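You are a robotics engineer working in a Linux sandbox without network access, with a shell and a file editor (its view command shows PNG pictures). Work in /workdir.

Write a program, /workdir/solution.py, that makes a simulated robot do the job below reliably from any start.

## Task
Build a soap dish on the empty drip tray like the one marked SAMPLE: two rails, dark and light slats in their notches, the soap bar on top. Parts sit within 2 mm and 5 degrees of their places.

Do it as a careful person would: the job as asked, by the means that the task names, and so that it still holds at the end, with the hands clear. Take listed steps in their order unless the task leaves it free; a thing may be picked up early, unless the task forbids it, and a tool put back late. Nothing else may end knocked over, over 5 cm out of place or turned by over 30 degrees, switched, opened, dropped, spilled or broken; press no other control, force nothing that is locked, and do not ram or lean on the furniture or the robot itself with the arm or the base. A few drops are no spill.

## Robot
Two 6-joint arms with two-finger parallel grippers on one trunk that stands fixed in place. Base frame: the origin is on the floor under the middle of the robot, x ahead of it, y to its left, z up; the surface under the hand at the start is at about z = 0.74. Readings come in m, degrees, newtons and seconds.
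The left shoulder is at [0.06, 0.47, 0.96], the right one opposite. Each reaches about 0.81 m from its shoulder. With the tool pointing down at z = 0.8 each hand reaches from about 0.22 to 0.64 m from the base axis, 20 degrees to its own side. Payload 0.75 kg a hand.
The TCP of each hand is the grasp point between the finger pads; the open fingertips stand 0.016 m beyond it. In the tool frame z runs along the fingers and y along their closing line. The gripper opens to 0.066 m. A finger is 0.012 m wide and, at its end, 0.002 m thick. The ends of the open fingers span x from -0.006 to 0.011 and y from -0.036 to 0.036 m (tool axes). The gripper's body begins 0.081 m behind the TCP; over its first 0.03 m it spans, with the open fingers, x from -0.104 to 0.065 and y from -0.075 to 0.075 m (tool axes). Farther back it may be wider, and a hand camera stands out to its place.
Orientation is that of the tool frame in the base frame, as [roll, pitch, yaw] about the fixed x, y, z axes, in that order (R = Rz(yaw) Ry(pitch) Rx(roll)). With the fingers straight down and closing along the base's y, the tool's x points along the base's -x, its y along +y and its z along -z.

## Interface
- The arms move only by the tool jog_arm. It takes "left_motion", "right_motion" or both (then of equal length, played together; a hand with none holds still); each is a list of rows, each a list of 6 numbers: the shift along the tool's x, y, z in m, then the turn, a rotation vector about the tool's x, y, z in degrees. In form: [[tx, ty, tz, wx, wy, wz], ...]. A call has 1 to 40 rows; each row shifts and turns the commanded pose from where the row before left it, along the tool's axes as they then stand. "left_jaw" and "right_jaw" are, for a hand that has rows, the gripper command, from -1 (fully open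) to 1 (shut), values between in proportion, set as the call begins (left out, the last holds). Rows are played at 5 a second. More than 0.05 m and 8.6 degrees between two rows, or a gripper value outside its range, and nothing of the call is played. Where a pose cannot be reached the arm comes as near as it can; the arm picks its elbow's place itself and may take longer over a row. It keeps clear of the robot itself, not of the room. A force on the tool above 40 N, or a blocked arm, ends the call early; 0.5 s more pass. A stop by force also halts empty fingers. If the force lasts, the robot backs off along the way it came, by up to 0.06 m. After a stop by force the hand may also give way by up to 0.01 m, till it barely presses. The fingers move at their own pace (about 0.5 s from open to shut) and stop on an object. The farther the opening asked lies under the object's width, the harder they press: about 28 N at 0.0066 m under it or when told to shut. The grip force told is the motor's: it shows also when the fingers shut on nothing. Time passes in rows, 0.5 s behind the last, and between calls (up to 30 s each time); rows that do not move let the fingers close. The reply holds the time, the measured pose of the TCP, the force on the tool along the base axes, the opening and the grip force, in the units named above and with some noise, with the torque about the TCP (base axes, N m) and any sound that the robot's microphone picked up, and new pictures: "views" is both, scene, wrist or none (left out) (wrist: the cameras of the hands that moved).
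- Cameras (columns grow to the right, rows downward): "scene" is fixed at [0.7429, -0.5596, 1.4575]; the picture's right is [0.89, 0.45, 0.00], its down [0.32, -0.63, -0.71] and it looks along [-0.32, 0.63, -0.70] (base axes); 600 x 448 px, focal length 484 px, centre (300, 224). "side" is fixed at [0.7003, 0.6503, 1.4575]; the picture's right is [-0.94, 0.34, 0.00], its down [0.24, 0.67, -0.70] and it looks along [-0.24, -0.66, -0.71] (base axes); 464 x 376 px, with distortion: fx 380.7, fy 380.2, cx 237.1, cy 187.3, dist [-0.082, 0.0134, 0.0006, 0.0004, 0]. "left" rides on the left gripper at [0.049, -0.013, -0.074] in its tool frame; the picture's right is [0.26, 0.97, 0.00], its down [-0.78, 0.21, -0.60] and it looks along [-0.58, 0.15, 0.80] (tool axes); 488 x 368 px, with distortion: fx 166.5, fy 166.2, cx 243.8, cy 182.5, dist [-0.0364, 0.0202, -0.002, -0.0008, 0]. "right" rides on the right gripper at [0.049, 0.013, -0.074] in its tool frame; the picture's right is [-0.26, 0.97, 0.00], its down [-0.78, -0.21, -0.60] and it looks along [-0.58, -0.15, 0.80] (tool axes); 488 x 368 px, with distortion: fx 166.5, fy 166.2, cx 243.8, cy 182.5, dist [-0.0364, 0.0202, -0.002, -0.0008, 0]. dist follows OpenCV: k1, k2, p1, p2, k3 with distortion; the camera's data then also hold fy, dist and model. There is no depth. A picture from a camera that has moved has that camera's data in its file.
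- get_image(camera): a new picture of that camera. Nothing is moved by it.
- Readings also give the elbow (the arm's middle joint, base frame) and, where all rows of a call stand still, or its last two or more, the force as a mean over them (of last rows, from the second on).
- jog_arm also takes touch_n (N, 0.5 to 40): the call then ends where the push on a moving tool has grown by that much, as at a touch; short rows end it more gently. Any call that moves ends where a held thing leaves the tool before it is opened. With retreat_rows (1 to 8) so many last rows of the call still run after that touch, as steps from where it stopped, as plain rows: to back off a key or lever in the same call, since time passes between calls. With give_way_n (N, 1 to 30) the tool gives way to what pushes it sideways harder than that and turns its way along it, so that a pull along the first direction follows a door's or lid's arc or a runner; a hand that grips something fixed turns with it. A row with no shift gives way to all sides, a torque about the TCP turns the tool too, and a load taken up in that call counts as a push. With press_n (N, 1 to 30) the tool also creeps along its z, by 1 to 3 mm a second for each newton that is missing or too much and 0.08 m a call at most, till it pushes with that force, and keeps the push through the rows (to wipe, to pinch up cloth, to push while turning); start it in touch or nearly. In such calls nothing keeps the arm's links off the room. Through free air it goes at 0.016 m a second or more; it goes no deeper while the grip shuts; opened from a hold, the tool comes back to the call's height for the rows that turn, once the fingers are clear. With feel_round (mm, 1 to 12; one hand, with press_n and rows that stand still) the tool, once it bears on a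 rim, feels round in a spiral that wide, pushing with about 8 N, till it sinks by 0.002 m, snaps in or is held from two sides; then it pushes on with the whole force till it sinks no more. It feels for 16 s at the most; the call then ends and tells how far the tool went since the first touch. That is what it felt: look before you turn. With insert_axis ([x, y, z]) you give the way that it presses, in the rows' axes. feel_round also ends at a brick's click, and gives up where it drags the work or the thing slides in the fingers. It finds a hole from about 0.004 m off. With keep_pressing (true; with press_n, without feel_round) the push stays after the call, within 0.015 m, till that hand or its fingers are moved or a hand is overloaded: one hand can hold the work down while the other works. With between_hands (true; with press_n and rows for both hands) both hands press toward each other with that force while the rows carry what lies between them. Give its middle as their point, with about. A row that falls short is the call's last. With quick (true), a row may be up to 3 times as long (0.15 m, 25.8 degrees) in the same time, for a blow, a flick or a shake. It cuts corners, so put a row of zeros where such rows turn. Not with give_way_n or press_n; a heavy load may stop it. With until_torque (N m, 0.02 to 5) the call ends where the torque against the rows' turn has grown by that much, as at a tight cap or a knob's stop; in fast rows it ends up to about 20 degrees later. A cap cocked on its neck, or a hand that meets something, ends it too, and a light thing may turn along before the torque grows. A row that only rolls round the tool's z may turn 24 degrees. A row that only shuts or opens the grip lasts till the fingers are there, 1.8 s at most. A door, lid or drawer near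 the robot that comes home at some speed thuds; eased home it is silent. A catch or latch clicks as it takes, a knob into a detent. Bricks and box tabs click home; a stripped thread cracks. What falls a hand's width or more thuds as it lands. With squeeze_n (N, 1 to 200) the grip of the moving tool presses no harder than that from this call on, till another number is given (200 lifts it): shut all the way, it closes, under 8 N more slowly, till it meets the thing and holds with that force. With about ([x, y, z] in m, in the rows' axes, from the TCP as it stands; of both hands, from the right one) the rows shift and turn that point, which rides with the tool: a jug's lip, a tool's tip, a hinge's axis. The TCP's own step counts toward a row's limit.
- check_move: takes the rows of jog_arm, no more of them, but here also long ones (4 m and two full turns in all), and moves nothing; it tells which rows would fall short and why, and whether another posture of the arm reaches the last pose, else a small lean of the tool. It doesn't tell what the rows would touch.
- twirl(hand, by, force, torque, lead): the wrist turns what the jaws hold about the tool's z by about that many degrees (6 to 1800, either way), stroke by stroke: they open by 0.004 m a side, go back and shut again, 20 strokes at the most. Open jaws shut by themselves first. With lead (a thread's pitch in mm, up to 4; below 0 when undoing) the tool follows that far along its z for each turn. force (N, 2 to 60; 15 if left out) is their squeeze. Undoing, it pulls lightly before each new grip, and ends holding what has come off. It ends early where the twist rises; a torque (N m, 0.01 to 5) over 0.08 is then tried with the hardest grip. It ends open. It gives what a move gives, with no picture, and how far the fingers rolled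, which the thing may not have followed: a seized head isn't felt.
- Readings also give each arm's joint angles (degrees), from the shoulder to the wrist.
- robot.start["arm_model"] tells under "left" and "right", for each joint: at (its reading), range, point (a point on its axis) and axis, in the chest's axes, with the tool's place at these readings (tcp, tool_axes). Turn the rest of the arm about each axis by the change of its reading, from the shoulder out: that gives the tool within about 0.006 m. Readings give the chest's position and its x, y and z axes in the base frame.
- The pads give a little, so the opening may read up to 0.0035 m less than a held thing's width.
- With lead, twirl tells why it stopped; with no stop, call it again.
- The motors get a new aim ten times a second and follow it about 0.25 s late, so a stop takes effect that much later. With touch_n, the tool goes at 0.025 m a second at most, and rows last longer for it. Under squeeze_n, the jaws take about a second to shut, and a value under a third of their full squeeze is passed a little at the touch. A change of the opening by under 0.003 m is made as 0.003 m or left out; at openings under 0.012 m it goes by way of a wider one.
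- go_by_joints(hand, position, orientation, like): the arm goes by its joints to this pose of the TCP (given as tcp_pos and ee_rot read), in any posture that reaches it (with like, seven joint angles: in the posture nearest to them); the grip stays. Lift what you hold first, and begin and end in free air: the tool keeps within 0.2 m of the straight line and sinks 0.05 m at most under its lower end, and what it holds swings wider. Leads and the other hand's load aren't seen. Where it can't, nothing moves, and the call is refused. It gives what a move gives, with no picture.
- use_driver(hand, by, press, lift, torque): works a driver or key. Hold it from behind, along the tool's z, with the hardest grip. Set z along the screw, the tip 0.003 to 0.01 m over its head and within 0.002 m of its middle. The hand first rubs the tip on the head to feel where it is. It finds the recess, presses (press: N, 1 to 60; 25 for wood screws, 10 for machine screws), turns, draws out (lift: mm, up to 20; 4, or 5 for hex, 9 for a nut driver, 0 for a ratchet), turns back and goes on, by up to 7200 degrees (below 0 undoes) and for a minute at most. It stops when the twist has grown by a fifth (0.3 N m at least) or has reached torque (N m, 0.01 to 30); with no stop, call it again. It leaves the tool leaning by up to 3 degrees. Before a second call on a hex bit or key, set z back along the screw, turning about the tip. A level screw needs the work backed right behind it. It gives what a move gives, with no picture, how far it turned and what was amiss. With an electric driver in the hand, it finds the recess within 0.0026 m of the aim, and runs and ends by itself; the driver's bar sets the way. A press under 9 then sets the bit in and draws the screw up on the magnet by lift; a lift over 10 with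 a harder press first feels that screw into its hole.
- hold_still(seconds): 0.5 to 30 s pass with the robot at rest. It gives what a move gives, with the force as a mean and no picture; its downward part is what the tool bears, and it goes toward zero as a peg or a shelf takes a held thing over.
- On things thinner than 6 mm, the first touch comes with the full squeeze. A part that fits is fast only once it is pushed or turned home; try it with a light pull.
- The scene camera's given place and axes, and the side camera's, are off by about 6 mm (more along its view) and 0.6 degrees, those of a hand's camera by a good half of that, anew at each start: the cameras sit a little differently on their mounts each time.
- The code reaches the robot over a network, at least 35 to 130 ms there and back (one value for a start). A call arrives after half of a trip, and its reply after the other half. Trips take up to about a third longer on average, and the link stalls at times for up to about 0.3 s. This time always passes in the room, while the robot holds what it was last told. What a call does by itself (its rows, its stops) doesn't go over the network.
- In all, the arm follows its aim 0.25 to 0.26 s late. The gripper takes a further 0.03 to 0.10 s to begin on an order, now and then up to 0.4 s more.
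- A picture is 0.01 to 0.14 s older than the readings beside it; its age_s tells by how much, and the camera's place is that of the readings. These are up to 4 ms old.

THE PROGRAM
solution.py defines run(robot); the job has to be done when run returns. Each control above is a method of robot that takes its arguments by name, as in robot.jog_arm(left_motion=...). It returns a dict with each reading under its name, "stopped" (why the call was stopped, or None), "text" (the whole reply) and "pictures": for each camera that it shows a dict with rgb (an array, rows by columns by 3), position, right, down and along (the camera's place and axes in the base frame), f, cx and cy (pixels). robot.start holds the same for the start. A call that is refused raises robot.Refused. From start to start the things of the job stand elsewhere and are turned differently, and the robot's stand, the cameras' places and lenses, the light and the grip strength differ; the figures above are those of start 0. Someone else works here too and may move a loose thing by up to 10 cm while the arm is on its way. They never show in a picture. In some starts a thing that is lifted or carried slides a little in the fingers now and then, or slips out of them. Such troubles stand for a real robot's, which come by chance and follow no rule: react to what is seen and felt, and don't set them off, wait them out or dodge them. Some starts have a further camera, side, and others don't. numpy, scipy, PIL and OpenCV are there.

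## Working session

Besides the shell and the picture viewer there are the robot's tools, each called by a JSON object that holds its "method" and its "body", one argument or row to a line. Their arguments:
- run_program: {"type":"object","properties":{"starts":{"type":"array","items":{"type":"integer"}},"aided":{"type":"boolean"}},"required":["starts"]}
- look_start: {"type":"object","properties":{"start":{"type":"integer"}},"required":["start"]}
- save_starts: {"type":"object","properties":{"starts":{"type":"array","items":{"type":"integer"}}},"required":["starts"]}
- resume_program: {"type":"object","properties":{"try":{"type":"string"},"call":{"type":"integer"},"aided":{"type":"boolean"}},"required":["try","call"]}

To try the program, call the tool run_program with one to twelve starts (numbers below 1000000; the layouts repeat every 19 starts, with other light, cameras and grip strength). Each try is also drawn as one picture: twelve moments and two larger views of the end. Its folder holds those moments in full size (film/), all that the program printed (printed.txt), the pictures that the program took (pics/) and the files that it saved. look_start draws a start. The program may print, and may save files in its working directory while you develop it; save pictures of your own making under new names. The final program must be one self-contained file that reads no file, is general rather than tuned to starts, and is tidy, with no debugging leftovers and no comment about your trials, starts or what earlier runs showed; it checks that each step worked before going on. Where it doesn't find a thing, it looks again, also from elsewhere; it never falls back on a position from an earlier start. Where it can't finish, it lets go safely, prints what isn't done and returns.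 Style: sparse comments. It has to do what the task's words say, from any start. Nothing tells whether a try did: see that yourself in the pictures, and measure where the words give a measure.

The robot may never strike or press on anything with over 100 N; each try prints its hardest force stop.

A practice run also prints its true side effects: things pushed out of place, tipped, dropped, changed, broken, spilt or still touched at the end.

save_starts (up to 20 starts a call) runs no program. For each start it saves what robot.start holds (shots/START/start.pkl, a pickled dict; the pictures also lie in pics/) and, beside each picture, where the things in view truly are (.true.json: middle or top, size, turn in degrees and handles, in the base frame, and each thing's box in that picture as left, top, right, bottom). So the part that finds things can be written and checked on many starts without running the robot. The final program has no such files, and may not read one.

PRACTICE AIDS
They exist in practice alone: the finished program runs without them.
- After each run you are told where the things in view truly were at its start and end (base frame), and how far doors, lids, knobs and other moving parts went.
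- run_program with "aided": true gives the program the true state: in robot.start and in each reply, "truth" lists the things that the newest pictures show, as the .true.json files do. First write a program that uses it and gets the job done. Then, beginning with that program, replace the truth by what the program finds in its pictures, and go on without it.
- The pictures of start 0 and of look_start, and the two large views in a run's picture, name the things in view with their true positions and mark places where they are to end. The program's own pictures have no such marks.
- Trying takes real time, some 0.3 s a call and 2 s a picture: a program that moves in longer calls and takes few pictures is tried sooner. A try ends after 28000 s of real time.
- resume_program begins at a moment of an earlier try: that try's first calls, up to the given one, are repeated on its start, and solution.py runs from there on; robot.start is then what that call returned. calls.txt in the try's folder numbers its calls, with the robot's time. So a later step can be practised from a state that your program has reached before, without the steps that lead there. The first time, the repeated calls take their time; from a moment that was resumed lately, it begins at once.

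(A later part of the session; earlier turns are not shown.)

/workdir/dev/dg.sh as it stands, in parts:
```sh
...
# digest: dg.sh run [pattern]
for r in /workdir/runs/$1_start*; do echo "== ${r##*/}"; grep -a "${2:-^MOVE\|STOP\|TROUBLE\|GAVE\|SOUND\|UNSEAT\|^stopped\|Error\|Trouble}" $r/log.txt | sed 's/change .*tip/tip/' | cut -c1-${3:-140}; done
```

{"method": "run_program", "body": {
  "starts": [9,11,32,33,34,35,36,37],
  "aided": true
}}

```text
start 9: the program ran to its end; ended at 780 s after 348 calls; force stops 0; side effects: none; picture: runs/025_start9/film.png
truly, at the start (base frame, m): notched rail middle [0.383, -0.133, 0.75], turned 18.0 degrees; notched rail middle [0.514, 0.003, 0.75], turned 93.0 degrees; dark slat middle [0.376, 0.3, 0.749], turned 141.0 degrees; light slat middle [0.512, 0.156, 0.749], turned -122.0 degrees; dark slat middle [0.377, 0.203, 0.749], turned -93.0 degrees; light slat middle [0.497, 0.264, 0.749], turned 37.0 degrees; dark slat middle [0.347, -0.006, 0.749], turned -2.0 degrees; spearmint soap bar middle [0.684, 0.32, 0.752], turned -104.0 degrees; rosemary scent bottle middle [0.498, -0.255, 0.788], turned -87.0 degrees; spearmint scent bottle middle [0.588, -0.235, 0.788], turned -86.0 degrees
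truly, at the end (base frame, m): notched rail middle [0.664, 0.081, 0.758], turned -90.0 degrees; notched rail middle [0.61, 0.081, 0.758], turned 90.0 degrees; dark slat middle [0.637, 0.133, 0.767], turned -1.0 degrees; light slat middle [0.636, 0.055, 0.767], turned 179.0 degrees; dark slat middle [0.637, 0.081, 0.767], turned 179.0 degrees; light slat middle [0.637, 0.107, 0.767], turned 0.0 degrees; dark slat middle [0.636, 0.029, 0.767], turned -1.0 degrees; spearmint soap bar middle [0.638, 0.081, 0.788], turned 89.0 degrees; rosemary scent bottle middle [0.498, -0.255, 0.788], turned -87.0 degrees; spearmint scent bottle middle [0.588, -0.235, 0.788], turned -86.0 degrees
seated 8 t 779.6

start 11: the program ran to its end; ended at 886 s after 404 calls; force stops 0; side effects: none; picture: runs/025_start11/film.png
truly, at the start (base frame, m): notched rail middle [0.359, -0.132, 0.75], turned -3.0 degrees; notched rail middle [0.623, -0.094, 0.75], turned 162.0 degrees; dark slat middle [0.351, 0.242, 0.749], turned -163.0 degrees; light slat middle [0.615, 0.262, 0.749], turned -6.0 degrees; dark slat middle [0.342, 0.164, 0.749], turned 92.0 degrees; light slat middle [0.464, -0.003, 0.749], turned -90.0 degrees; dark slat middle [0.516, 0.203, 0.749], turned 18.0 degrees; spearmint soap bar middle [0.725, 0.224, 0.752], turned 0.0 degrees; rosemary scent bottle middle [0.448, -0.255, 0.788], turned -87.0 degrees; drip tray middle [0.588, 0.08, 0.748], turned -90.0 degrees; spearmint scent bottle middle [0.538, -0.235, 0.788], turned -86.0 degrees
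truly, at the end (base frame, m): notched rail middle [0.615, 0.081, 0.758], turned 90.0 degrees; notched rail middle [0.561, 0.081, 0.758], turned 90.0 degrees; dark slat middle [0.588, 0.081, 0.767], turned 0.0 degrees; light slat middle [0.587, 0.055, 0.767], turned 0.0 degrees; dark slat middle [0.588, 0.134, 0.767], turned 0.0 degrees; light slat middle [0.588, 0.107, 0.767], turned 0.0 degrees; dark slat middle [0.588, 0.03, 0.767], turned 0.0 degrees; spearmint soap bar middle [0.588, 0.081, 0.788], turned -90.0 degrees; rosemary scent bottle middle [0.448, -0.255, 0.788], turned -87.0 degrees; spearmint scent bottle middle [0.538, -0.235, 0.788], turned -86.0 degrees; eucalyptus scent bottle middle [0.633, -0.265, 0.788], turned -96.0 degrees
seated 8 t 885.9

start 32: the program ran to its end; ended at 1778 s after 590 calls; force stops 0; side effects: none; picture: runs/025_start32/film.png
truly, at the start (base frame, m): notched rail middle [0.368, 0.042, 0.75], turned -87.0 degrees; notched rail middle [0.581, -0.208, 0.75], turned -56.0 degrees; dark slat middle [0.478, 0.236, 0.749], turned 148.0 degrees; light slat middle [0.469, -0.116, 0.749], turned 5.0 degrees; dark slat middle [0.42, -0.196, 0.749], turned 118.0 degrees; light slat middle [0.322, 0.151, 0.749], turned -92.0 degrees; dark slat middle [0.615, 0.205, 0.749], turned 21.0 degrees; spearmint soap bar middle [0.447, 0.112, 0.752], turned -28.0 degrees; drip tray middle [0.588, -0.02, 0.748], turned -90.0 degrees; rosemary scent bottle middle [0.448, -0.355, 0.788], turned -87.0 degrees
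truly, at the end (base frame, m): notched rail middle [0.562, -0.02, 0.758], turned -89.0 degrees; notched rail middle [0.616, -0.019, 0.758], turned 91.0 degrees; dark slat middle [0.589, -0.019, 0.767], turned 1.0 degrees; light slat middle [0.59, -0.045, 0.767], turned 1.0 degrees; dark slat middle [0.589, -0.072, 0.767], turned -179.0 degrees; light slat middle [0.589, 0.007, 0.767], turned -179.0 degrees; dark slat middle [0.588, 0.032, 0.767], turned 1.0 degrees; spearmint soap bar middle [0.591, -0.019, 0.788], turned 90.0 degrees; rosemary scent bottle middle [0.448, -0.355, 0.788], turned -87.0 degrees; spearmint scent bottle middle [0.538, -0.335, 0.788], turned -86.0 degrees; eucalyptus scent bottle middle [0.633, -0.365, 0.788], turned -96.0 degrees
Trouble('the left arm has no clear way')
seated 7 t 1778.1

start 33: the program ran to its end; ended at 3896 s after 1506 calls; force stops 0; side effects: none; picture: runs/025_start33/film.png
truly, at the start (base frame, m): notched rail middle [0.307, -0.133, 0.75], turned 157.0 degrees; notched rail middle [0.619, -0.195, 0.75], turned -138.0 degrees; dark slat middle [0.464, 0.061, 0.749], turned 97.0 degrees; light slat middle [0.293, 0.056, 0.749], turned -84.0 degrees; dark slat middle [0.399, 0.196, 0.749], turned 96.0 degrees; light slat middle [0.504, 0.104, 0.749], turned 79.0 degrees; dark slat middle [0.474, -0.083, 0.749], turned 120.0 degrees; spearmint soap bar middle [0.628, 0.152, 0.752], turned 11.0 degrees; rosemary scent bottle middle [0.448, -0.355, 0.788], turned -87.0 degrees; spearmint scent bottle middle [0.538, -0.335, 0.788], turned -86.0 degrees; drip tray middle [0.588, -0.02, 0.748], turned -90.0 degrees; eucalyptus scent bottle middle [0.633, -0.365, 0.788], turned -96.0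 degrees
truly, at the end (base frame, m): notched rail middle [0.562, -0.02, 0.758], turned 90.0 degrees; notched rail middle [0.553, -0.121, 0.755], turned 47.0 degrees; dark slat middle [0.59, 0.033, 0.766], turned -180.0 degrees; light slat middle [0.589, -0.044, 0.766], turned 3.0 degrees; dark slat middle [0.593, -0.059, 0.769], turned 4.0 degrees; light slat middle [0.59, 0.006, 0.766], turned 180.0 degrees; dark slat middle [0.59, -0.019, 0.766], turned 0.0 degrees; spearmint soap bar middle [0.628, 0.152, 0.752], turned 11.0 degrees; rosemary scent bottle middle [0.448, -0.355, 0.788], turned -87.0 degrees; spearmint scent bottle middle [0.538, -0.335, 0.788], turned -86.0 degrees; eucalyptus scent bottle middle [0.633, -0.365, 0.788], turned -96.0 degrees
Trouble('the left arm has no clear way')
seated 5 t 3896.4

start 34: the program ran to its end; ended at 1060 s after 488 calls; force stops 0; side effects: none; picture: runs/025_start34/film.png
truly, at the start (base frame, m): notched rail middle [0.418, 0.028, 0.75], turned -103.0 degrees; notched rail middle [0.344, -0.197, 0.75], turned -150.0 degrees; dark slat middle [0.464, -0.187, 0.749], turned 85.0 degrees; light slat middle [0.308, 0.042, 0.749], turned -122.0 degrees; dark slat middle [0.339, 0.177, 0.749], turned -87.0 degrees; light slat middle [0.436, -0.101, 0.749], turned -172.0 degrees; dark slat middle [0.438, 0.216, 0.749], turned 12.0 degrees; spearmint soap bar middle [0.521, 0.11, 0.752], turned -135.0 degrees; drip tray middle [0.588, -0.07, 0.748], turned -90.0 degrees; rosemary scent bottle middle [0.448, -0.405, 0.788], turned -87.0 degrees; spearmint scent bottle middle [0.538, -0.385, 0.788], turned -86.0 degrees
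truly, at the end (base frame, m): notched rail middle [0.561, -0.071, 0.758], turned -90.0 degrees; notched rail middle [0.615, -0.07, 0.758], turned 90.0 degrees; dark slat middle [0.588, -0.123, 0.767], turned -179.0 degrees; light slat middle [0.588, -0.044, 0.767], turned -180.0 degrees; dark slat middle [0.588, -0.07, 0.767], turned -179.0 degrees; light slat middle [0.589, -0.096, 0.767], turned -180.0 degrees; dark slat middle [0.587, -0.018, 0.767], turned 1.0 degrees; spearmint soap bar middle [0.588, -0.07, 0.788], turned -90.0 degrees; rosemary scent bottle middle [0.448, -0.405, 0.788], turned -87.0 degrees; spearmint scent bottle middle [0.538, -0.385, 0.788], turned -86.0 degrees; eucalyptus scent bottle middle [0.633, -0.415, 0.788], turned -96.0 degrees
seated 8 t 1059.6

start 35: the program ran to its end; ended at 739 s after 289 calls; force stops 0; side effects: none; picture: runs/025_start35/film.png
truly, at the start (base frame, m): notched rail middle [0.455, -0.264, 0.75], turned 128.0 degrees; notched rail middle [0.627, -0.22, 0.75], turned -165.0 degrees; dark slat middle [0.396, -0.155, 0.749], turned -44.0 degrees; light slat middle [0.478, 0.093, 0.749], turned 108.0 degrees; dark slat middle [0.383, 0.048, 0.749], turned 136.0 degrees; light slat middle [0.495, -0.078, 0.749], turned -93.0 degrees; dark slat middle [0.578, 0.14, 0.749], turned 175.0 degrees; spearmint soap bar middle [0.435, -0.063, 0.752], turned -91.0 degrees; rosemary scent bottle middle [0.448, -0.405, 0.788], turned -87.0 degrees; spearmint scent bottle middle [0.538, -0.385, 0.788], turned -86.0 degrees; drip tray middle [0.588, -0.07, 0.748], turned -90.0 degrees; eucalyptus scent bottle middle [0.633, -0.415, 0.788], turned -96.0 degrees
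truly, at the end (base frame, m): notched rail middle [0.615, -0.071, 0.758], turned -90.0 degrees; notched rail middle [0.56, -0.072, 0.758], turned -90.0 degrees; dark slat middle [0.588, -0.123, 0.767], turned -179.0 degrees; light slat middle [0.587, -0.045, 0.767], turned -179.0 degrees; dark slat middle [0.587, -0.071, 0.767], turned 1.0 degrees; light slat middle [0.588, -0.097, 0.767], turned -179.0 degrees; dark slat middle [0.587, -0.019, 0.767], turned -179.0 degrees; spearmint soap bar middle [0.587, -0.071, 0.788], turned -90.0 degrees; rosemary scent bottle middle [0.448, -0.405, 0.788], turned -87.0 degrees; spearmint scent bottle middle [0.538, -0.385, 0.788], turned -86.0 degrees; eucalyptus scent bottle middle [0.633, -0.415, 0.788], turned -96.0 degrees
seated 8 t 738.5

start 36: the program ran to its end; ended at 714 s after 301 calls; force stops 0; side effects: none; picture: runs/025_start36/film.png
truly, at the start (base frame, m): notched rail middle [0.401, -0.265, 0.75], turned -2.0 degrees; notched rail middle [0.542, -0.212, 0.75], turned -121.0 degrees; dark slat middle [0.484, 0.084, 0.749], turned -172.0 degrees; light slat middle [0.446, 0.014, 0.749], turned 75.0 degrees; dark slat middle [0.368, -0.081, 0.749], turned -3.0 degrees; light slat middle [0.436, -0.135, 0.749], turned 18.0 degrees; dark slat middle [0.373, 0.153, 0.749], turned -25.0 degrees; spearmint soap bar middle [0.559, 0.186, 0.752], turned -71.0 degrees; rosemary scent bottle middle [0.448, -0.355, 0.788], turned -87.0 degrees; spearmint scent bottle middle [0.538, -0.335, 0.788], turned -86.0 degrees; drip tray middle [0.588, -0.02, 0.748], turned -90.0 degrees; eucalyptus scent bottle middle [0.633, -0.365, 0.788], turned -96.0 degrees
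truly, at the end (base frame, m): notched rail middle [0.561, -0.021, 0.758], turned 90.0 degrees; notched rail middle [0.615, -0.021, 0.758], turned 90.0 degrees; dark slat middle [0.588, -0.021, 0.767], turned -179.0 degrees; light slat middle [0.587, 0.005, 0.767], turned -180.0 degrees; dark slat middle [0.588, -0.073, 0.767], turned -179.0 degrees; light slat middle [0.587, -0.046, 0.77], turned 2.0 degrees; dark slat middle [0.587, 0.031, 0.767], turned -179.0 degrees; spearmint soap bar middle [0.588, -0.021, 0.791], turned -89.0 degrees; rosemary scent bottle middle [0.448, -0.355, 0.788], turned -87.0 degrees; spearmint scent bottle middle [0.538, -0.335, 0.788], turned -86.0 degrees; eucalyptus scent bottle middle [0.633, -0.365, 0.788], turned -96.0 degrees
seated 8 t 714.3

start 37: the program ran to its end; ended at 781 s after 328 calls; force stops 0; side effects: none; picture: runs/025_start37/film.png
truly, at the start (base frame, m): notched rail middle [0.594, -0.166, 0.75], turned 150.0 degrees; notched rail middle [0.338, -0.168, 0.75], turned -24.0 degrees; dark slat middle [0.501, 0.276, 0.749], turned 135.0 degrees; light slat middle [0.564, -0.104, 0.749], turned -6.0 degrees; dark slat middle [0.448, 0.12, 0.749], turned 2.0 degrees; light slat middle [0.431, -0.103, 0.749], turned -16.0 degrees; dark slat middle [0.429, 0.033, 0.749], turned 93.0 degrees; spearmint soap bar middle [0.459, 0.181, 0.752], turned 164.0 degrees; rosemary scent bottle middle [0.448, -0.305, 0.788], turned -87.0 degrees; spearmint scent bottle middle [0.538, -0.285, 0.788], turned -86.0 degrees; drip tray middle [0.588, 0.03, 0.748], turned -90.0 degrees; eucalyptus scent bottle middle [0.633, -0.315, 0.788], turned -96.0 degrees
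truly, at the end (base frame, m): notched rail middle [0.56, 0.029, 0.758], turned -89.0 degrees; notched rail middle [0.614, 0.029, 0.758], turned 91.0 degrees; dark slat middle [0.588, 0.029, 0.767], turned -180.0 degrees; light slat middle [0.588, 0.003, 0.767], turned 0.0 degrees; dark slat middle [0.586, 0.081, 0.767], turned 1.0 degrees; light slat middle [0.587, 0.055, 0.767], turned 1.0 degrees; dark slat middle [0.587, -0.023, 0.767], turned 1.0 degrees; spearmint soap bar middle [0.588, 0.029, 0.788], turned 89.0 degrees; rosemary scent bottle middle [0.448, -0.305, 0.788], turned -87.0 degrees; spearmint scent bottle middle [0.538, -0.285, 0.788], turned -86.0 degrees; eucalyptus scent bottle middle [0.633, -0.315, 0.788], turned -96.0 degrees
seated 8 t 780.6
```

```bash
cd /workdir; for s in 32 36; do echo == $s; grep -a "^MOVE\|STOP\|TROUBLE\|GAVE\|SOUND\|UNSEAT\|Error" runs/025_start$s/log.txt | cut -c1-130; done
```

```text
== 32
MOVE 34 t125 rail [-217   70] r c0.0 a-11 l38 p0 SEAT [-27   0] r-10.0
MOVE 63 t191 rail [  -4 -188] r c6.7 a-36 l33 p-5 SEAT [27  0] r-17.5
MOVE 91 t254 light [-116  -97] r c0.0 a2 l38 p0 SEAT [  0 -26] r10.0
MOVE 139 t348 dark [-167 -173] r c0.0 a2 l38 p0 SEAT [  0 -52] r10.0
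MOVE 170 t412 light [-265  170] l c0.0 a2 l38 p0 SEAT [ 0 26] r-10.0
MOVE 202 t488 dark [ 32 226] l c0.3 a2 l33 p0 SEAT [ 0 52] r-10.0
MOVE 231 t548 dark [-107  256] l c3.3 a0 l24 p0 STAGE
MOVE 249 t584 dark [-203  177] r c0.4 a2 l42 p5 SEAT [0 0] r10.0
MOVE 278 t653 soap [-139  131] l c3.8 a0 l33 p0 STAGE
  STOP 286 stopped in row 5 (left hand): the held thing left the tool; the commanded pose is now the measured one
TROUBLE the left arm was stopped: stopped in row 5 (left hand): the held thing left the tool; the commanded pose is now the measur
MOVE 290 t685 soap [-141  127] l c3.6 a0 l33 p0 STAGE
MOVE 308 t717 soap [-140  111] r c1.0 a0 l38 p0 SEAT [0 0] r-12.1
UNSEATED soap
MOVE 345 t791 soap [1 1] r c6.4 a-12 l38 p15 SEAT [0 0] r-9.1
TROUBLE the soap part has slid in the fingers
MOVE 370 t844 soap [-138   19] r c1.7 a0 l38 p5 SEAT [0 0] r-12.1
UNSEATED soap
MOVE 405 t906 soap [2 0] r c6.9 a-12 l42 p15 SEAT [0 0] r-9.1
TROUBLE the fingers missed the soap part
TROUBLE the left arm has no clear way
TROUBLE the left arm has no clear way
TROUBLE the left arm has no clear way
TROUBLE the left arm has no clear way
TROUBLE the left arm has no clear way
TROUBLE the left arm has no clear way
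GAVE UP Traceback (most recent call last):
== 36
MOVE 34 t120 rail [-190 -245] r c0.0 a-11 l38 p0 SEAT [-27   0] r-10.0
MOVE 65 t188 rail [ -48 -191] r c9.0 a0 l12 p-5 STAGE
MOVE 81 t217 rail [ -64 -179] r c5.5 a-36 l38 p0 SEAT [27  0] r-16.0
MOVE 107 t272 light [-152 -115] r c0.0 a2 l38 p0 SEAT [  0 -26] r10.0
MOVE 135 t330 dark [-220  -61] r c0.2 a2 l38 p5 SEAT [  0 -52] r10.0
MOVE 163 t399 dark [-214  174] l c0.0 a2 l38 p0 SEAT [ 0 52] r-10.0
MOVE 194 t472 light [-143   35] l c0.2 a2 l42 p0 SEAT [ 0 26] r-10.0
MOVE 222 t540 dark [-103  105] r c1.8 a-5 l42 p-10 SEAT [0 0] r10.0
MOVE 254 t616 soap [-28 207] l c3.5 a0 l33 p0 STAGE
MOVE 271 t652 soap [-97 139] r c1.0 a-12 l38 p0 SEAT [0 0] r-7.6
```

```bash
cd /workdir; for s in 33; do echo == $s; grep -a "^MOVE\|STOP\|TROUBLE\|GAVE\|SOUND\|UNSEAT\|Error" runs/025_start$s/log.txt | cut -c1-130 | head -50; done; for s in 9 11 34 35 37; do echo == $s;  grep -a "STAGE\|STOP\|TROUBLE\|GAVE\|SOUND\|UNSEAT\|Error" runs/025_start$s/log.txt | cut -c1-130; done
```

```text
== 33
MOVE 34 t129 rail [-281 -116] r c0.0 a-11 l38 p0 SEAT [-27   0] r-10.0
MOVE 60 t186 rail [  35 -174] r c6.6 a26 l24 p5 STAGE
  STOP 68 stopped in row 5 (right hand): the held thing left the tool; the commanded pose is now the measured one
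TROUBLE the right arm was stopped: stopped in row 5 (right hand): the held thing left the tool; the commanded pose is now the meas
MOVE 73 t223 rail/3 [  27 -163] r c7.7 a-36 l0 p0 STAGE
  STOP 87 stopped in row 8 (right hand): the held thing left the tool; the commanded pose is now the measured one
TROUBLE the right arm was stopped: stopped in row 8 (right hand): the held thing left the tool; the commanded pose is now the meas
MOVE 135 t505 rail/1 [ -35 -108] r c7.7 a-36 l24 p0 STAGE
MOVE 172 t604 rail [-176  -72] r c3.7 a-37 l42 p0 SEAT [27  0] r-11.5
MOVE 206 t687 light [-296   80] r c0.0 a2 l38 p0 SEAT [  0 -26] r10.0
TROUBLE the light part does not go into its place
MOVE 280 t853 light [ -47 -136] r c0.0 a2 l38 p0 SEAT [  0 -26] r10.0
TROUBLE the light part does not go into its place
MOVE 353 t1005 dark [-110  -57] r c0.1 a2 l38 p0 SEAT [0 0] r10.0
TROUBLE the dark part does not go into its place
MOVE 425 t1166 light [ -49 -136] r c0.3 a2 l33 p0 SEAT [  0 -26] r10.0
TROUBLE the light part has slid in the fingers
MOVE 448 t1203 dark [-113  -39] r c0.9 a2 l38 p0 SEAT [0 0] r10.0
TROUBLE the dark part does not go into its place
MOVE 519 t1361 dark [-143   -7] r c0.1 a2 l38 p0 SEAT [  0 -52] r10.0
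TROUBLE the dark part does not go into its place
MOVE 591 t1512 dark [-113 -133] r c0.7 a2 l33 p0 SEAT [  0 -52] r10.0
TROUBLE the dark part does not go into its place
MOVE 663 t1665 dark [-110  -35] r c0.5 a2 l38 p0 SEAT [0 0] r10.0
MOVE 730 t1820 light [ -48 -134] r c0.0 a2 l38 p0 SEAT [  0 -26] r10.0
TROUBLE the light part does not go into its place
MOVE 808 t1980 dark [-124   81] l c0.0 a2 l38 p0 SEAT [ 0 52] r-10.0
MOVE 837 t2054 light [-84 123] l c0.8 a-5 l38 p0 SEAT [ 0 26] r-10.0
UNSEATED dark
MOVE 870 t2136 dark [ 2 51] l c1.6 a2 l38 p5 SEAT [ 0 52] r-10.0
MOVE 900 t2201 light [-80 -98] r c0.8 a-5 l38 p0 SEAT [  0 -26] r10.0
TROUBLE the right arm was stopped: t: 2223.0
MOVE 910 t2225 light [-68 -90] r c3.2 a2 l27 p-10 SEAT [  0 -26] r10.0
TROUBLE the fingers missed the light part
MOVE 927 t2258 light/1 [-78 -91] r c3.4 a-12 l33 p-5 STAGE
MOVE 965 t2335 light [-210   25] r c1.1 a2 l33 p-5 SEAT [  0 -26] r10.0
TROUBLE the light part has slid in the fingers
MOVE 991 t2393 light [-111  -37] r c0.2 a2 l38 p0 SEAT [  0 -26] r10.0
UNSEATED light
MOVE 1041 t2500 light [  0 -24] r c1.9 a2 l27 p-5 SEAT [  0 -26] r10.0
UNSEATED light
MOVE 1073 t2567 light [ -1 -26] r c2.0 a2 l27 p-5 SEAT [  0 -26] r10.0
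MOVE 1103 t2628 dark [-190  217] l c2.8 a0 l33 p0 STAGE
MOVE 1119 t2662 dark [-207  184] r c0.2 a2 l38 p5 SEAT [  0 -52] r10.0
TROUBLE the dark part does not go into its place
MOVE 1185 t2817 dark [ -78 -103] r c0.0 a2 l38 p0 SEAT [  0 -52] r10.0
TROUBLE the dark part does not go into its place
MOVE 1253 t2975 dark [ -78 -102] r c0.3 a2 l33 p0 SEAT [  0 -52] r10.0
TROUBLE the dark part does not go into its place
MOVE 1325 t3137 dark [ -79 -104] r c0.4 a2 l38 p0 SEAT [  0 -52] r10.0
== 9
MOVE 67 t193 rail [-256 -215] r c12.1 a0 l33 p0 STAGE
MOVE 232 t549 dark [-287  -87] r c6.5 a16 l24 p0 STAGE
TROUBLE the dark part is not where it was seen
MOVE 272 t653 soap [ 50 240] l c9.0 a0 l12 p15 STAGE
== 11
MOVE 36 t124 rail [-231 -211] r c2.8 a0 l33 p0 STAGE
UNSEATED rail
MOVE 147 t354 rail [  33 -174] r c3.2 a-52 l33 p-5 STAGE
== 34
  STOP 47 stopped in row 9 (right hand): the held thing left the tool; the commanded pose is now the measured one
TROUBLE the right arm was stopped: stopped in row 9 (right hand): the held thing left the tool; the commanded pose is now the meas
MOVE 76 t236 rail/3 [-76  58] l c5.8 a-36 l33 p-5 STAGE
TROUBLE the right arm was stopped: t: 600.9
MOVE 300 t698 dark [-150  287] l c3.4 a0 l33 p0 STAGE
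MOVE 350 t813 soap [-65 179] l c2.7 a14 l33 p0 STAGE
  STOP 381 stopped in row 6 (right hand): the held thing left the tool; the commanded pose is now the measured one
TROUBLE the right arm was stopped: stopped in row 6 (right hand): the held thing left the tool; the commanded pose is now the meas
UNSEATED soap
== 35
TROUBLE the dark part is not where it was seen
MOVE 210 t562 light [-112  162] l c2.5 a0 l33 p0 STAGE
== 37
MOVE 61 t184 rail [-250 -199] r c7.0 a0 l33 p0 STAGE
UNSEATED rail
```

```bash
cd /workdir; awk '/^MOVE 135/,/^MOVE 280/' runs/025_start33/log.txt | grep -v "^  tray" | cut -c1-230 | head -50
```

```text
MOVE 135 t505 rail/1 [ -35 -108] r c7.7 a-36 l24 p0 STAGE
  held rail agree 0.76 change [ 0.5 -0.3  2.9  0.  -0.3  0.7] tip [-36.5  -3.5  29.5] lean 23.7 v052 TRUE [ -39. -110.    2.] -157.0 tilt 96 d [ 4.   1.9 -2.1] 0.1
  held rail agree 0.76 change [-1.3 -0.1  0.7  0.   0.   0.1] tip [-33.3  -1.2  12.7] lean 24.5 v053 TRUE [ -39. -110.    2.] -157.0 tilt 96 d [-1.4 -1.8 -4.3] -0.1
  down miss [1.8 0.5 0.5] F [ 7.9  7.  -5.3] gap 35.8
  shut miss [1.8 0.6 0.8] F [ 6.3  5.6 -1.2] gap 19.1
  held rail agree 0.87 change [ 0.  -0.1  0.7  0.  -2.1  0.1] tip [-34.5  -0.    0.2] lean 22.4 v054 TRUE [ -37. -112.   31.] -157.0 tilt 94 d [-2.9 -1.8 -3.8] -0.3
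meeting right [470.   0. 920.] 110.0 -29.999999999999996
  held rail agree 0.73 change [-0.4 -0.1 -3.3 -0.1  4.7 -0.3] tip [-34.2  -0.1   0.7] lean 27.1 v055 TRUE [-98.  25. 167.] -73.0 tilt 59 d [-3.6  0.2 -4.3] 0.3
  held rail agree 0.85 change [ 2.9 -2.1  5.8 -3.7  0.3  0.7] tip [-36.8   1.1  36.9] lean 42.7 v056 TRUE [-97.  26. 166.] -73.0 tilt 59 d [-0.1 -2.   1.6] 0.3
  held rail agree 0.78 change [-0.2  0.2 -1.   0.9 -0.2  0.2] tip [-34.7  -2.5  19.8] lean 42.0 v057 TRUE [-97.  26. 165.] -73.0 tilt 59 d [-1.  -2.1  2. ] 0.6
  down miss [-0.1 -0.3 -0.1] F [-12.9   5.2   2.1] gap 19.9
  shut miss [-0.  -0.4 -0.2] F [-12.6   5.6   2. ] gap 9.2
  held rail agree 0.85 change [-0.2  0.5 -1.   0.1 -0.  -0. ] tip [-35.9  -0.4   4.3] lean 42.0 v058 TRUE [-96.  26. 165.] -73.0 tilt 60 d [-1.9 -2.7  1.6] 0.6
  stage [-176.  -71.] -30
  held rail agree 0.86 change [-0.1 -0.5  0.2  0.1  0.2  0. ] tip [-35.8   0.1   3.9] lean 42.3 v059 TRUE [-177.  -73.   26.] -31.0 tilt 2 d [-1.   0.9  1.1] 0.3
MOVE 172 t604 rail [-176  -72] r c3.7 a-37 l42 p0 SEAT [27  0] r-11.5
  held rail agree 0.87 change [ 0.7 -3.6  0.5  0.  -0.  -0.3] tip [-33.4   4.7  38. ] lean 42.9 v060 TRUE [-175.  -71.    2.] -31.0 tilt 0 d [-3.3 -3.1  0.5] 0.2
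  held rail agree 0.82 change [ 0.3  0.4  0.  -0.  -0.  -0.5] tip [-33.8  -0.8  16.7] lean 42.7 v061 TRUE [-175.  -71.    2.] -31.0 tilt 0 d [-3.2 -2.8  0. ] -0.3
  down miss [ 1.4  0.2 -1.1] F [ 4.2 12.2 -5.7] gap 25.8
  shut miss [ 1.7  0.2 -0.4] F [ 1.1  3.1 -0.9] gap 9.2
  held rail agree 0.90 change [ 0.3  0.9  0.3 -0.3 -0.2 -0.1] tip [-35.4   0.1   3.1] lean 42.2 v062 TRUE [-174.  -73.   30.] -31.0 tilt 1 d [-2.5 -2.5 -0.6] -0.8
  held rail agree 0.93 change [-1.5 -3.5 -4.3  0.2  4.5 -0.6] tip [-35.1  -0.2   3.8] lean 46.6 v064 TRUE [37.  2. 45.] 88.0 tilt 13 d [-1.3  0.7 -1.5] 0.6
  held rail agree 0.95 change [-1.3 -1.7  0.9  0.   0.5  0.1] tip [-35.1   0.3   3.1] lean 47.1 v066 TRUE [30.  1. 29.] 90.0 tilt 12 d [ 0.7 -0.7  0.8] 0.1
  step [ 3.   7.8 10.4] F [-16.2  -7.8   4.5] 
  step [ 1.8  1.2 11.2] F [-14.8  -6.9   3.4] 
  step [ 3.7 -0.5  7.6] F [17.4  9.5 -6.5] 
  step [-1.5 -0.1  4.2] F [17.6  8.8 -7.1] 
  step [2.2 2.8 6.6] F [-15.8  -7.8   5.2] 
  step [ 5.8 -0.3  5.7] F [18.2  7.9 -6.1] 
  step [-2.2 -0.2  3.2] F [18.6 10.  -8.7] 
  step [-0.3  4.   6.8] F [-15.3  -7.9   4.2] 
  seat rail agree 0.38 [ 0.1  0.2 -0.1 -0.   0.   0.1] v069 TRUE [23.  3. 13.] 90.0 tilt 90 d [ 3.8 -2.9 -3.1] 0.1
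  seat rail agree 0.50 [ 0.1  0.2 -0.1 -0.   0.   0.1] v070 TRUE [23.  3. 13.] 90.0 tilt 90 d [ 3.8 -2.9 -3.1] 0.1
MOVE 206 t687 light [-296   80] r c0.0 a2 l38 p0 SEAT [  0 -26] r10.0
  held light agree 0.91 change [-3.3  0.4  0.6  0.1 -0.   0.2] tip [ 2.2  1.1 37.4] lean 37.5 v071 TRUE [-294.   77.    1.] -84.0 tilt 0 d [-1.4  1.9  0.6] 0.0
  held light agree 0.96 change [ 0.3  0.1  0.4 -0.   0.  -0.3] tip [ 3.2 -1.8 17.9] lean 38.3 v072 TRUE [-294.   77.    1.] -84.0 tilt 0 d [-1.5  1.7  0.4] -0.1
  down miss [ 0.5 -1.1 -0.5] F [ 4.2  8.2 -6.9] gap 26.6
  shut miss [-0.1 -2.7 -0.5] F [ 2.3  5.2 -1.1] gap 9.7
  held light agree 0.86 change [-0.1  0.7 -0.4  0.1  0.7 -0.1] tip [-0.7 -0.3  1.8] lean 38.4 v073 TRUE [-294.   74.   31.] -84.0 tilt 1 d [-1.6  2.3 -1.3] -0.3
  held light agree 0.92 change [-0.4 -0.1 -0.   0.1 -0.3 -0. ] tip [-0.2 -0.3  1.9] lean 38.1 v075 TRUE [ -2. -26.  49.] 179.0 tilt 9 d [ 1.1 -0.7 -0.9] -0.2
  held light agree 0.91 change [-0.4  1.1  0.3 -0.2 -0.1 -0.2] tip [-0.1 -0.4  1.6] lean 38.0 v077 TRUE [ -2. -24.  35.] 180.0 tilt 10 d [ 0.3  0.1 -0.6] -0.5
  step [1.2 1.4 6.7] F [-2.  -0.5  4. ] 
  step [ 0.  -3.5  6.7] F [-4.3 -6.   4.5] 
  step [ 3.3 -2.8  6.6] F [-10.9 -10.7   5.8] 
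  step [-0.1 -1.4  7. ] F [11.  11.6 -4.8] 
  step [ 0.4 -1.6  6.6] F [-5.4 -6.6  4.6] 
  step [ 4.5 -1.1  6.4] F [-10.9  -9.2   5.1] 
  step [-2.1 -0.4  6.8] F [10.8 11.8 -3.2] 
  step [ 1.5 -1.  10. ] F [-3.7 -4.5 -0.7] 
  held light agree 0.91 change [-0.3  0.5  0.5 -0.2 -0.  -0.1] tip [ 0.1 -0.5  1.3] lean 37.9 v079 TRUE [ -2. -25.  49.] 179.0 tilt 10 d [ 0.1 -0.  -0.5] 0.5
```

View /workdir/runs/025_start33/film.png

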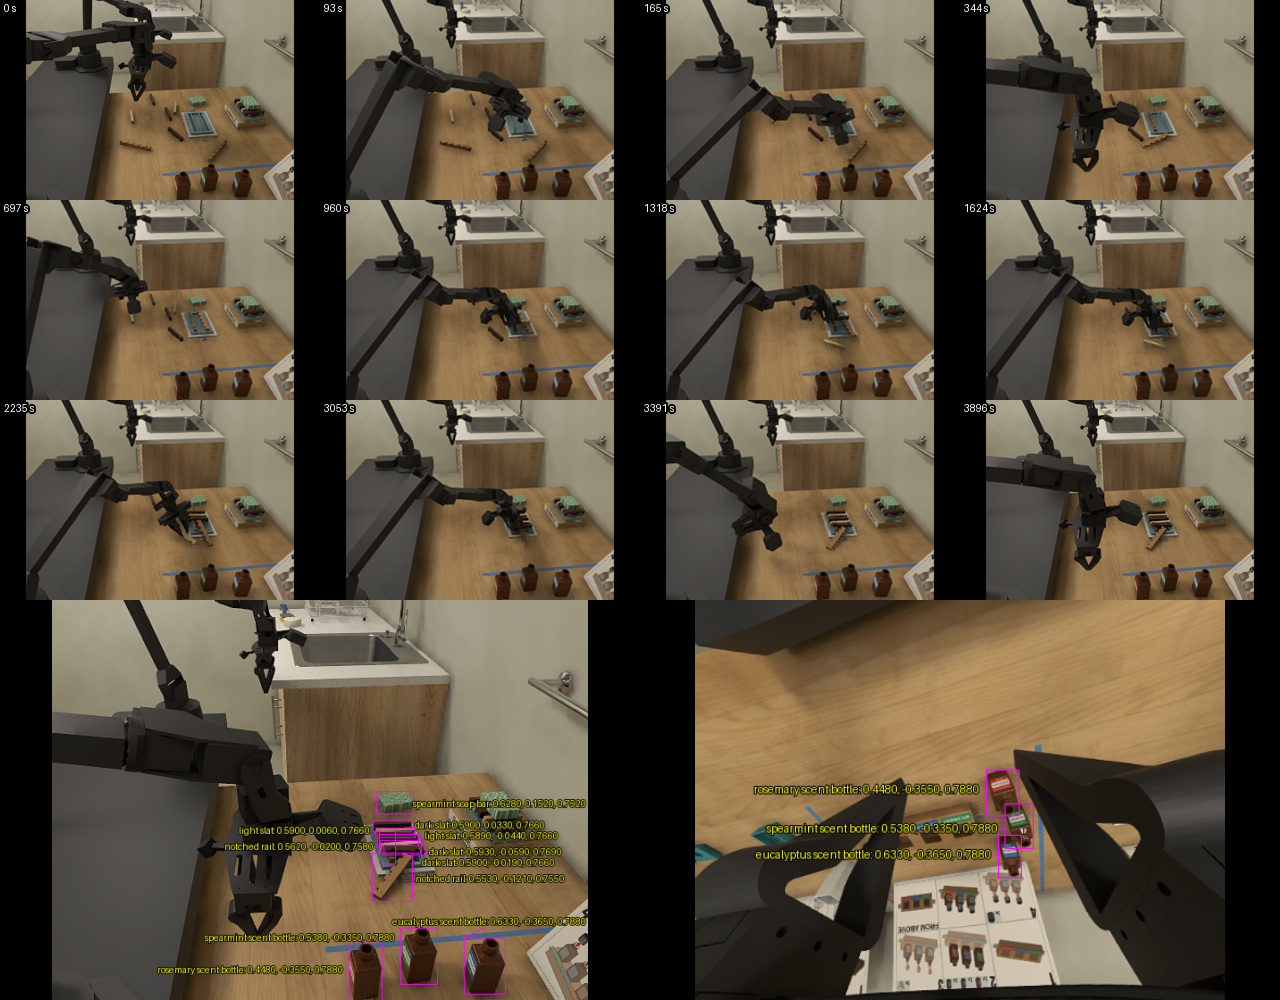

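```bash
cd /workdir; awk '/^MOVE 107/,/^MOVE 135/' runs/025_start36/log.txt | grep -v "^  tray" | cut -c1-200 | tail -n +7; awk '/^MOVE 135/,0' runs/025_start36/log.txt | grep "^MOVE\|seat\|step" | cut -c1-170
```

```text
  held light agree 0.92 change [ 0.4  0.3 -0.1  0.4  0.2 -0. ] tip [1.5 0.  2.1] lean 38.6 v044 TRUE [ -1. -24.  46.] 0.0 tilt 10 d [-0.2 -0.1 -0.4] 0.1
  held light agree 0.92 change [0.1 0.1 0.3 0.1 0.1 0.1] tip [ 1.6 -0.1  1.8] lean 38.6 v046 TRUE [  0. -24.  38.] 0.0 tilt 10 d [ 0.   0.2 -0.5] 0.1
  step [-0.5  1.7  3.4] F [-3.  -2.2  4.1] 
  step [-0.9 -0.5 -0.1] F [ -8.5 -10.3   4.6] 
  step [0.3 0.4 0. ] F [ -9.6 -10.5   5.9] 
  seat light agree 0.95 [ 0.   0.3  0.1 -0.   0.2 -0. ] v049 TRUE [  0. -25.  19.] 0.0 tilt 0 d [ 0.  -0.7  0.1] -0.0
MOVE 135 t330 dark [-220  -61] r c0.2 a2 l38 p5 SEAT [  0 -52] r10.0
MOVE 135 t330 dark [-220  -61] r c0.2 a2 l38 p5 SEAT [  0 -52] r10.0
  step [0.1 4.1 6.8] F [-5.9 -6.7  2.6] 
  step [ 0.3 -2.   4.6] F [-10.1  -9.6   3.9] 
  step [ 2.  -1.   4.1] F [-14.1 -11.3   7.1] 
  step [-1.2 -1.4  3.4] F [11.8 10.3 -5.6] 
  step [-0.6 -0.4  0.4] F [ -9.7 -10.1   3.1] 
  step [-0.6 -0.3 -1. ] F [1.8 2.7 4. ] 
  seat dark agree 0.91 [-0.2 -0.4 -0.1  0.1  0.1 -0. ] v059 TRUE [ -1. -52.  19.] -180.0 tilt 0 d [ 0.8 -0.4 -0.1] -0.0
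MOVE 163 t399 dark [-214  174] l c0.0 a2 l38 p0 SEAT [ 0 52] r-10.0
  step [0.9 5.1 8.7] F [-1.8  1.5  4.3] 
  step [-1.1 -1.   3.8] F [-12.   13.3   2.9] 
  step [2.1 0.1 2.8] F [-13.2  11.3   5.9] 
  step [-0.4  0.   0.9] F [ 14.8 -13.9  -5.3] 
  step [0.  0.1 0.8] F [-11.7  13.2   5.7] 
  seat dark agree 0.95 [ 0.   0.1 -0.2  0.1  0.3 -0.2] v069 TRUE [-1. 51. 19.] 180.0 tilt 0 d [ 1.   1.1 -0.2] -0.2
MOVE 194 t472 light [-143   35] l c0.2 a2 l42 p0 SEAT [ 0 26] r-10.0
  step [0.6 2.4 3.3] F [-10.4  13.1   4.9] 
  step [ 1.  -0.4  0.9] F [-11.9  15.    5.2] 
  step [1.6 0.1 0.9] F [-11.9  13.1   5.3] 
  seat light agree 0.93 [ 0.2 -0.1 -0.1  0.  -0.2 -0.1] v079 TRUE [ 0. 26. 19.] 179.0 tilt 0 d [ 0.6 -0.1 -0.1] -0.1
MOVE 222 t540 dark [-103  105] r c1.8 a-5 l42 p-10 SEAT [0 0] r10.0
  step [0.7 4.  7.1] F [-1.4 -2.2  2.3] 
  step [ 0.5 -1.6  4.3] F [ -9.5 -13.2   5. ] 
  step [ 2.5 -0.1  4. ] F [-14.2 -14.3   6.9] 
  step [0.1 0.3 3. ] F [12.1 11.8 -7.8] 
  step [-0.1 -0.2  1.5] F [ -7.5 -10.2   4.4] 
  step [-0.  -0.1  1.1] F [ -8.3 -10.5   5.4] 
  seat light agree 0.61 [ 0.1 -0.3  0.6  0.1  0.2  0.8]  TRUE [ -1. -26.  22.] 2.0 tilt 6 d [ 1.1 -0.3 -2.4] -1.2
  seat dark agree 0.91 [ 0.   0.1 -0.2 -0.1 -0.2  0.3] v089 TRUE [ 0.  0. 19.] -179.0 tilt 0 d [ 0.   0.1 -0.2] -0.7
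MOVE 254 t616 soap [-28 207] l c3.5 a0 l33 p0 STAGE
MOVE 271 t652 soap [-97 139] r c1.0 a-12 l38 p0 SEAT [0 0] r-7.6
  step [-0.1  0.   2.7] F [14.1  7.9 -5.7] 
  seat dark agree 0.61 [-0.2  0.1  0.  -0.  -0.3  0.1]  TRUE [-1. 52. 19.] -179.0 tilt 0 d [0.8 0.1 0. ] -0.9
  seat soap agree 0.63 [ 0.9  0.7  0.  -0.   0.   1.1] v105 TRUE [ 0.  0. 43.] -89.0 tilt 5 d [-0.7  0.9 -3. ] 0.1
```

```bash
cd /workdir; awk '/^MOVE 308/,0' runs/025_start32/log.txt | grep -v "^  tray" | sed 's/change .*tip/tip/' | cut -c1-170 | head -64
```

```text
MOVE 308 t717 soap [-140  111] r c1.0 a0 l38 p0 SEAT [0 0] r-12.1
  held soap agree 0.98 tip [-3.2  1.8 34.8] lean 37.9 v101 TRUE [-139.  113.    4.] 30.0 tilt 0 d [-0.5  0.9  1.1] -0.8
  held soap agree 0.91 tip [-0.8  2.3 14.5] lean 38.1 v102 TRUE [-139.  113.    4.] 30.0 tilt 0 d [-1.1  0.2 -0.2] -0.9
  down miss [-0.2  1.1 -1.1] F [ 8.6 16.9 -6.8] gap 66.1
  shut miss [-0.3  0.3 -0.8] F [ 6.8 12.5 -1.7] gap 53.2
  held soap agree 0.99 tip [ 0.2  0.2 -1.9] lean 37.7 v103 TRUE [-140.  112.   31.] 29.0 tilt 1 d [-0.3  0.3 -0.4] -0.2
  held soap agree 0.92 tip [-0.2  0.3  1.1] lean 40.6 v105 TRUE [-1.  2. 59.] 90.0 tilt 12 d [-0.1 -0.1 -0. ] 0.1
  held soap agree 0.85 tip [ 0.  -0.1  1.7] lean 39.6 v107 TRUE [-3.  2. 52.] 90.0 tilt 11 d [ 0.1 -0.3 -0.4] -0.1
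  held soap agree 0.86 tip [0.  0.2 1.2] lean 40.4 v109 TRUE [ 1.  1. 47.] 90.0 tilt 12 d [ 0.1 -0.7  0.4] 0.0
  step [-0.   1.5  1.9] F [12.7  7.1 -6.6] 
  held soap agree 0.85 tip [0.1 0.1 1.1] lean 40.5 v111 TRUE [ 0.  1. 48.] 90.0 tilt 12 d [-0.5 -0.4  0.1] 0.0
  step [0.3 0.  2.5] F [21.3 12.5 -6.5] 
  loosened 56.3 [-13.2   2.3  61.4] F [17.4  9.9 -5.5]
  seat soap agree 0.79 [ 1.1 -0.9 -0.   0.  -0.   0.9] v114 TRUE [ 1.  1. 40.] 91.0 tilt 0 d [-0.1  0.1 -0. ] -0.1
UNSEATED soap
MOVE 345 t791 soap [1 1] r c6.4 a-12 l38 p15 SEAT [0 0] r-9.1
  held soap agree 0.96 tip [-13.5  -1.4  41.9] lean 38.0 v116 TRUE [ 1.  1. 40.] 91.0 tilt 0 d [ 0.2 -0.4 -0.6] -0.1
  held soap agree 0.88 tip [-12.6  -0.1  15.3] lean 39.6 v118 TRUE [ 1.  1. 40.] 91.0 tilt 0 d [-0.3 -0.6 -0.7] -0.1
  down miss [0.4 0.  0.5] F [-9.5 -5.2  3.7] gap 66.1
  shut miss [1.7 1.8 3.7] F [-11.2  -7.4   5.4] gap 55.7
  held soap agree 0.65 tip [-12.1  -0.1   4.5] lean 38.3 v119 TRUE [ 3.  2. 73.] 91.0 tilt 11 d [ 2.  -0.5  0. ] -0.2
TROUBLE the soap part has slid in the fingers
  stage [-140.   17.] 120
  held soap agree 0.74 tip [-12.2  -0.    4.6] lean 38.5 v120 TRUE [-144.   16.   22.] 120.0 tilt 6 d [0.9 0.8 0.6] 0.2
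MOVE 370 t844 soap [-138   19] r c1.7 a0 l38 p5 SEAT [0 0] r-12.1
  held soap agree 0.95 tip [-2.1  2.8 36. ] lean 37.7 v123 TRUE [-138.   17.    4.] 121.0 tilt 0 d [-1.2  3.3  0.1] -0.9
  held soap agree 0.90 tip [ 1.8 -1.1 15.2] lean 38.1 v124 TRUE [-138.   17.    4.] 121.0 tilt 0 d [-1.5  2.8  0.1] -0.8
  down miss [ 0.7 -0.7  0.7] F [-6.  -3.7  2.8] gap 65.5
  shut miss [ 0.5 -0.7  0.7] F [-10.1  -6.5   4.1] gap 53.5
  held soap agree 0.87 tip [-1.4 -0.  -0.7] lean 37.0 v125 TRUE [-139.   16.   35.] 121.0 tilt 2 d [-0.7  2.  -0.8] -1.4
  held soap agree 0.85 tip [-0.8  0.1 -1.3] lean 37.7 v127 TRUE [-1. -3. 64.] 91.0 tilt 9 d [ 1.  -0.3 -0.6] -0.2
  held soap agree 0.81 tip [-1.  -0.  -1.6] lean 37.6 v129 TRUE [-2.  1. 51.] 90.0 tilt 9 d [ 0.7 -0.9 -0.4] -0.2
  held soap agree 0.85 tip [-1.   0.1 -1.6] lean 37.6 v131 TRUE [-1.  1. 47.] 90.0 tilt 9 d [ 1.3 -0.6  0.3] -0.1
  step [0.4 0.6 1.9] F [-10.1  -6.    2.2] 
  held soap agree 0.87 tip [-1.  -0.1 -1.7] lean 37.7 v133 TRUE [-1.  1. 48.] 90.0 tilt 9 d [ 0.7 -0.8 -0.2] -0.1
  step [0.2 0.2 2.4] F [ 1.9  1.5 -6.1] 
  loosened 56.6 [-15.    0.9  58.9] F [13.   7.8 -5.4]
  seat soap agree 0.83 [ 0.5 -1.6 -0.   0.  -0.   0.4] v136 TRUE [ 1.  1. 40.] 91.0 tilt 0 d [ 0.6 -0.5 -0. ] -0.6
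UNSEATED soap
MOVE 405 t906 soap [2 0] r c6.9 a-12 l42 p15 SEAT [0 0] r-9.1
  held soap agree 0.94 tip [-13.2  -1.1  44.8] lean 41.5 v138 TRUE [ 1.  1. 40.] 91.0 tilt 0 d [ 1.1 -1.1 -0.5] -0.5
  held soap agree 0.89 tip [-11.9   0.6  16.9] lean 42.5 v140 TRUE [ 1.  1. 40.] 91.0 tilt 0 d [ 0.5 -1.3 -0.6] -0.3
  down miss [-0.1 -0.2  0.4] F [-14.3  -6.7   4.3] gap 65.5
  shut miss [0.5 0.1 1.2] F [-13.7  -6.8   5.3] gap 56.6
TROUBLE the fingers missed the soap part
TROUBLE the left arm has no clear way
TROUBLE the left arm has no clear way
TROUBLE the left arm has no clear way
TROUBLE the left arm has no clear way
TROUBLE the left arm has no clear way
TROUBLE the left arm has no clear way
GAVE UP Traceback (most recent call last):
  File "solution.py", line 1856, in run
    job.build()
    ~~~~~~~~~^^
  File "solution.py", line 1694, in build
    if self.step():
       ~~~~~~~~~^^
  File "solution.py", line 1682, in step
    self.search()
    ~~~~~~~~~~~^^
  File "solution.py", line 1398, in search
    for view in self.lookouts():
                ~~~~~~~~~~~~~^^
```

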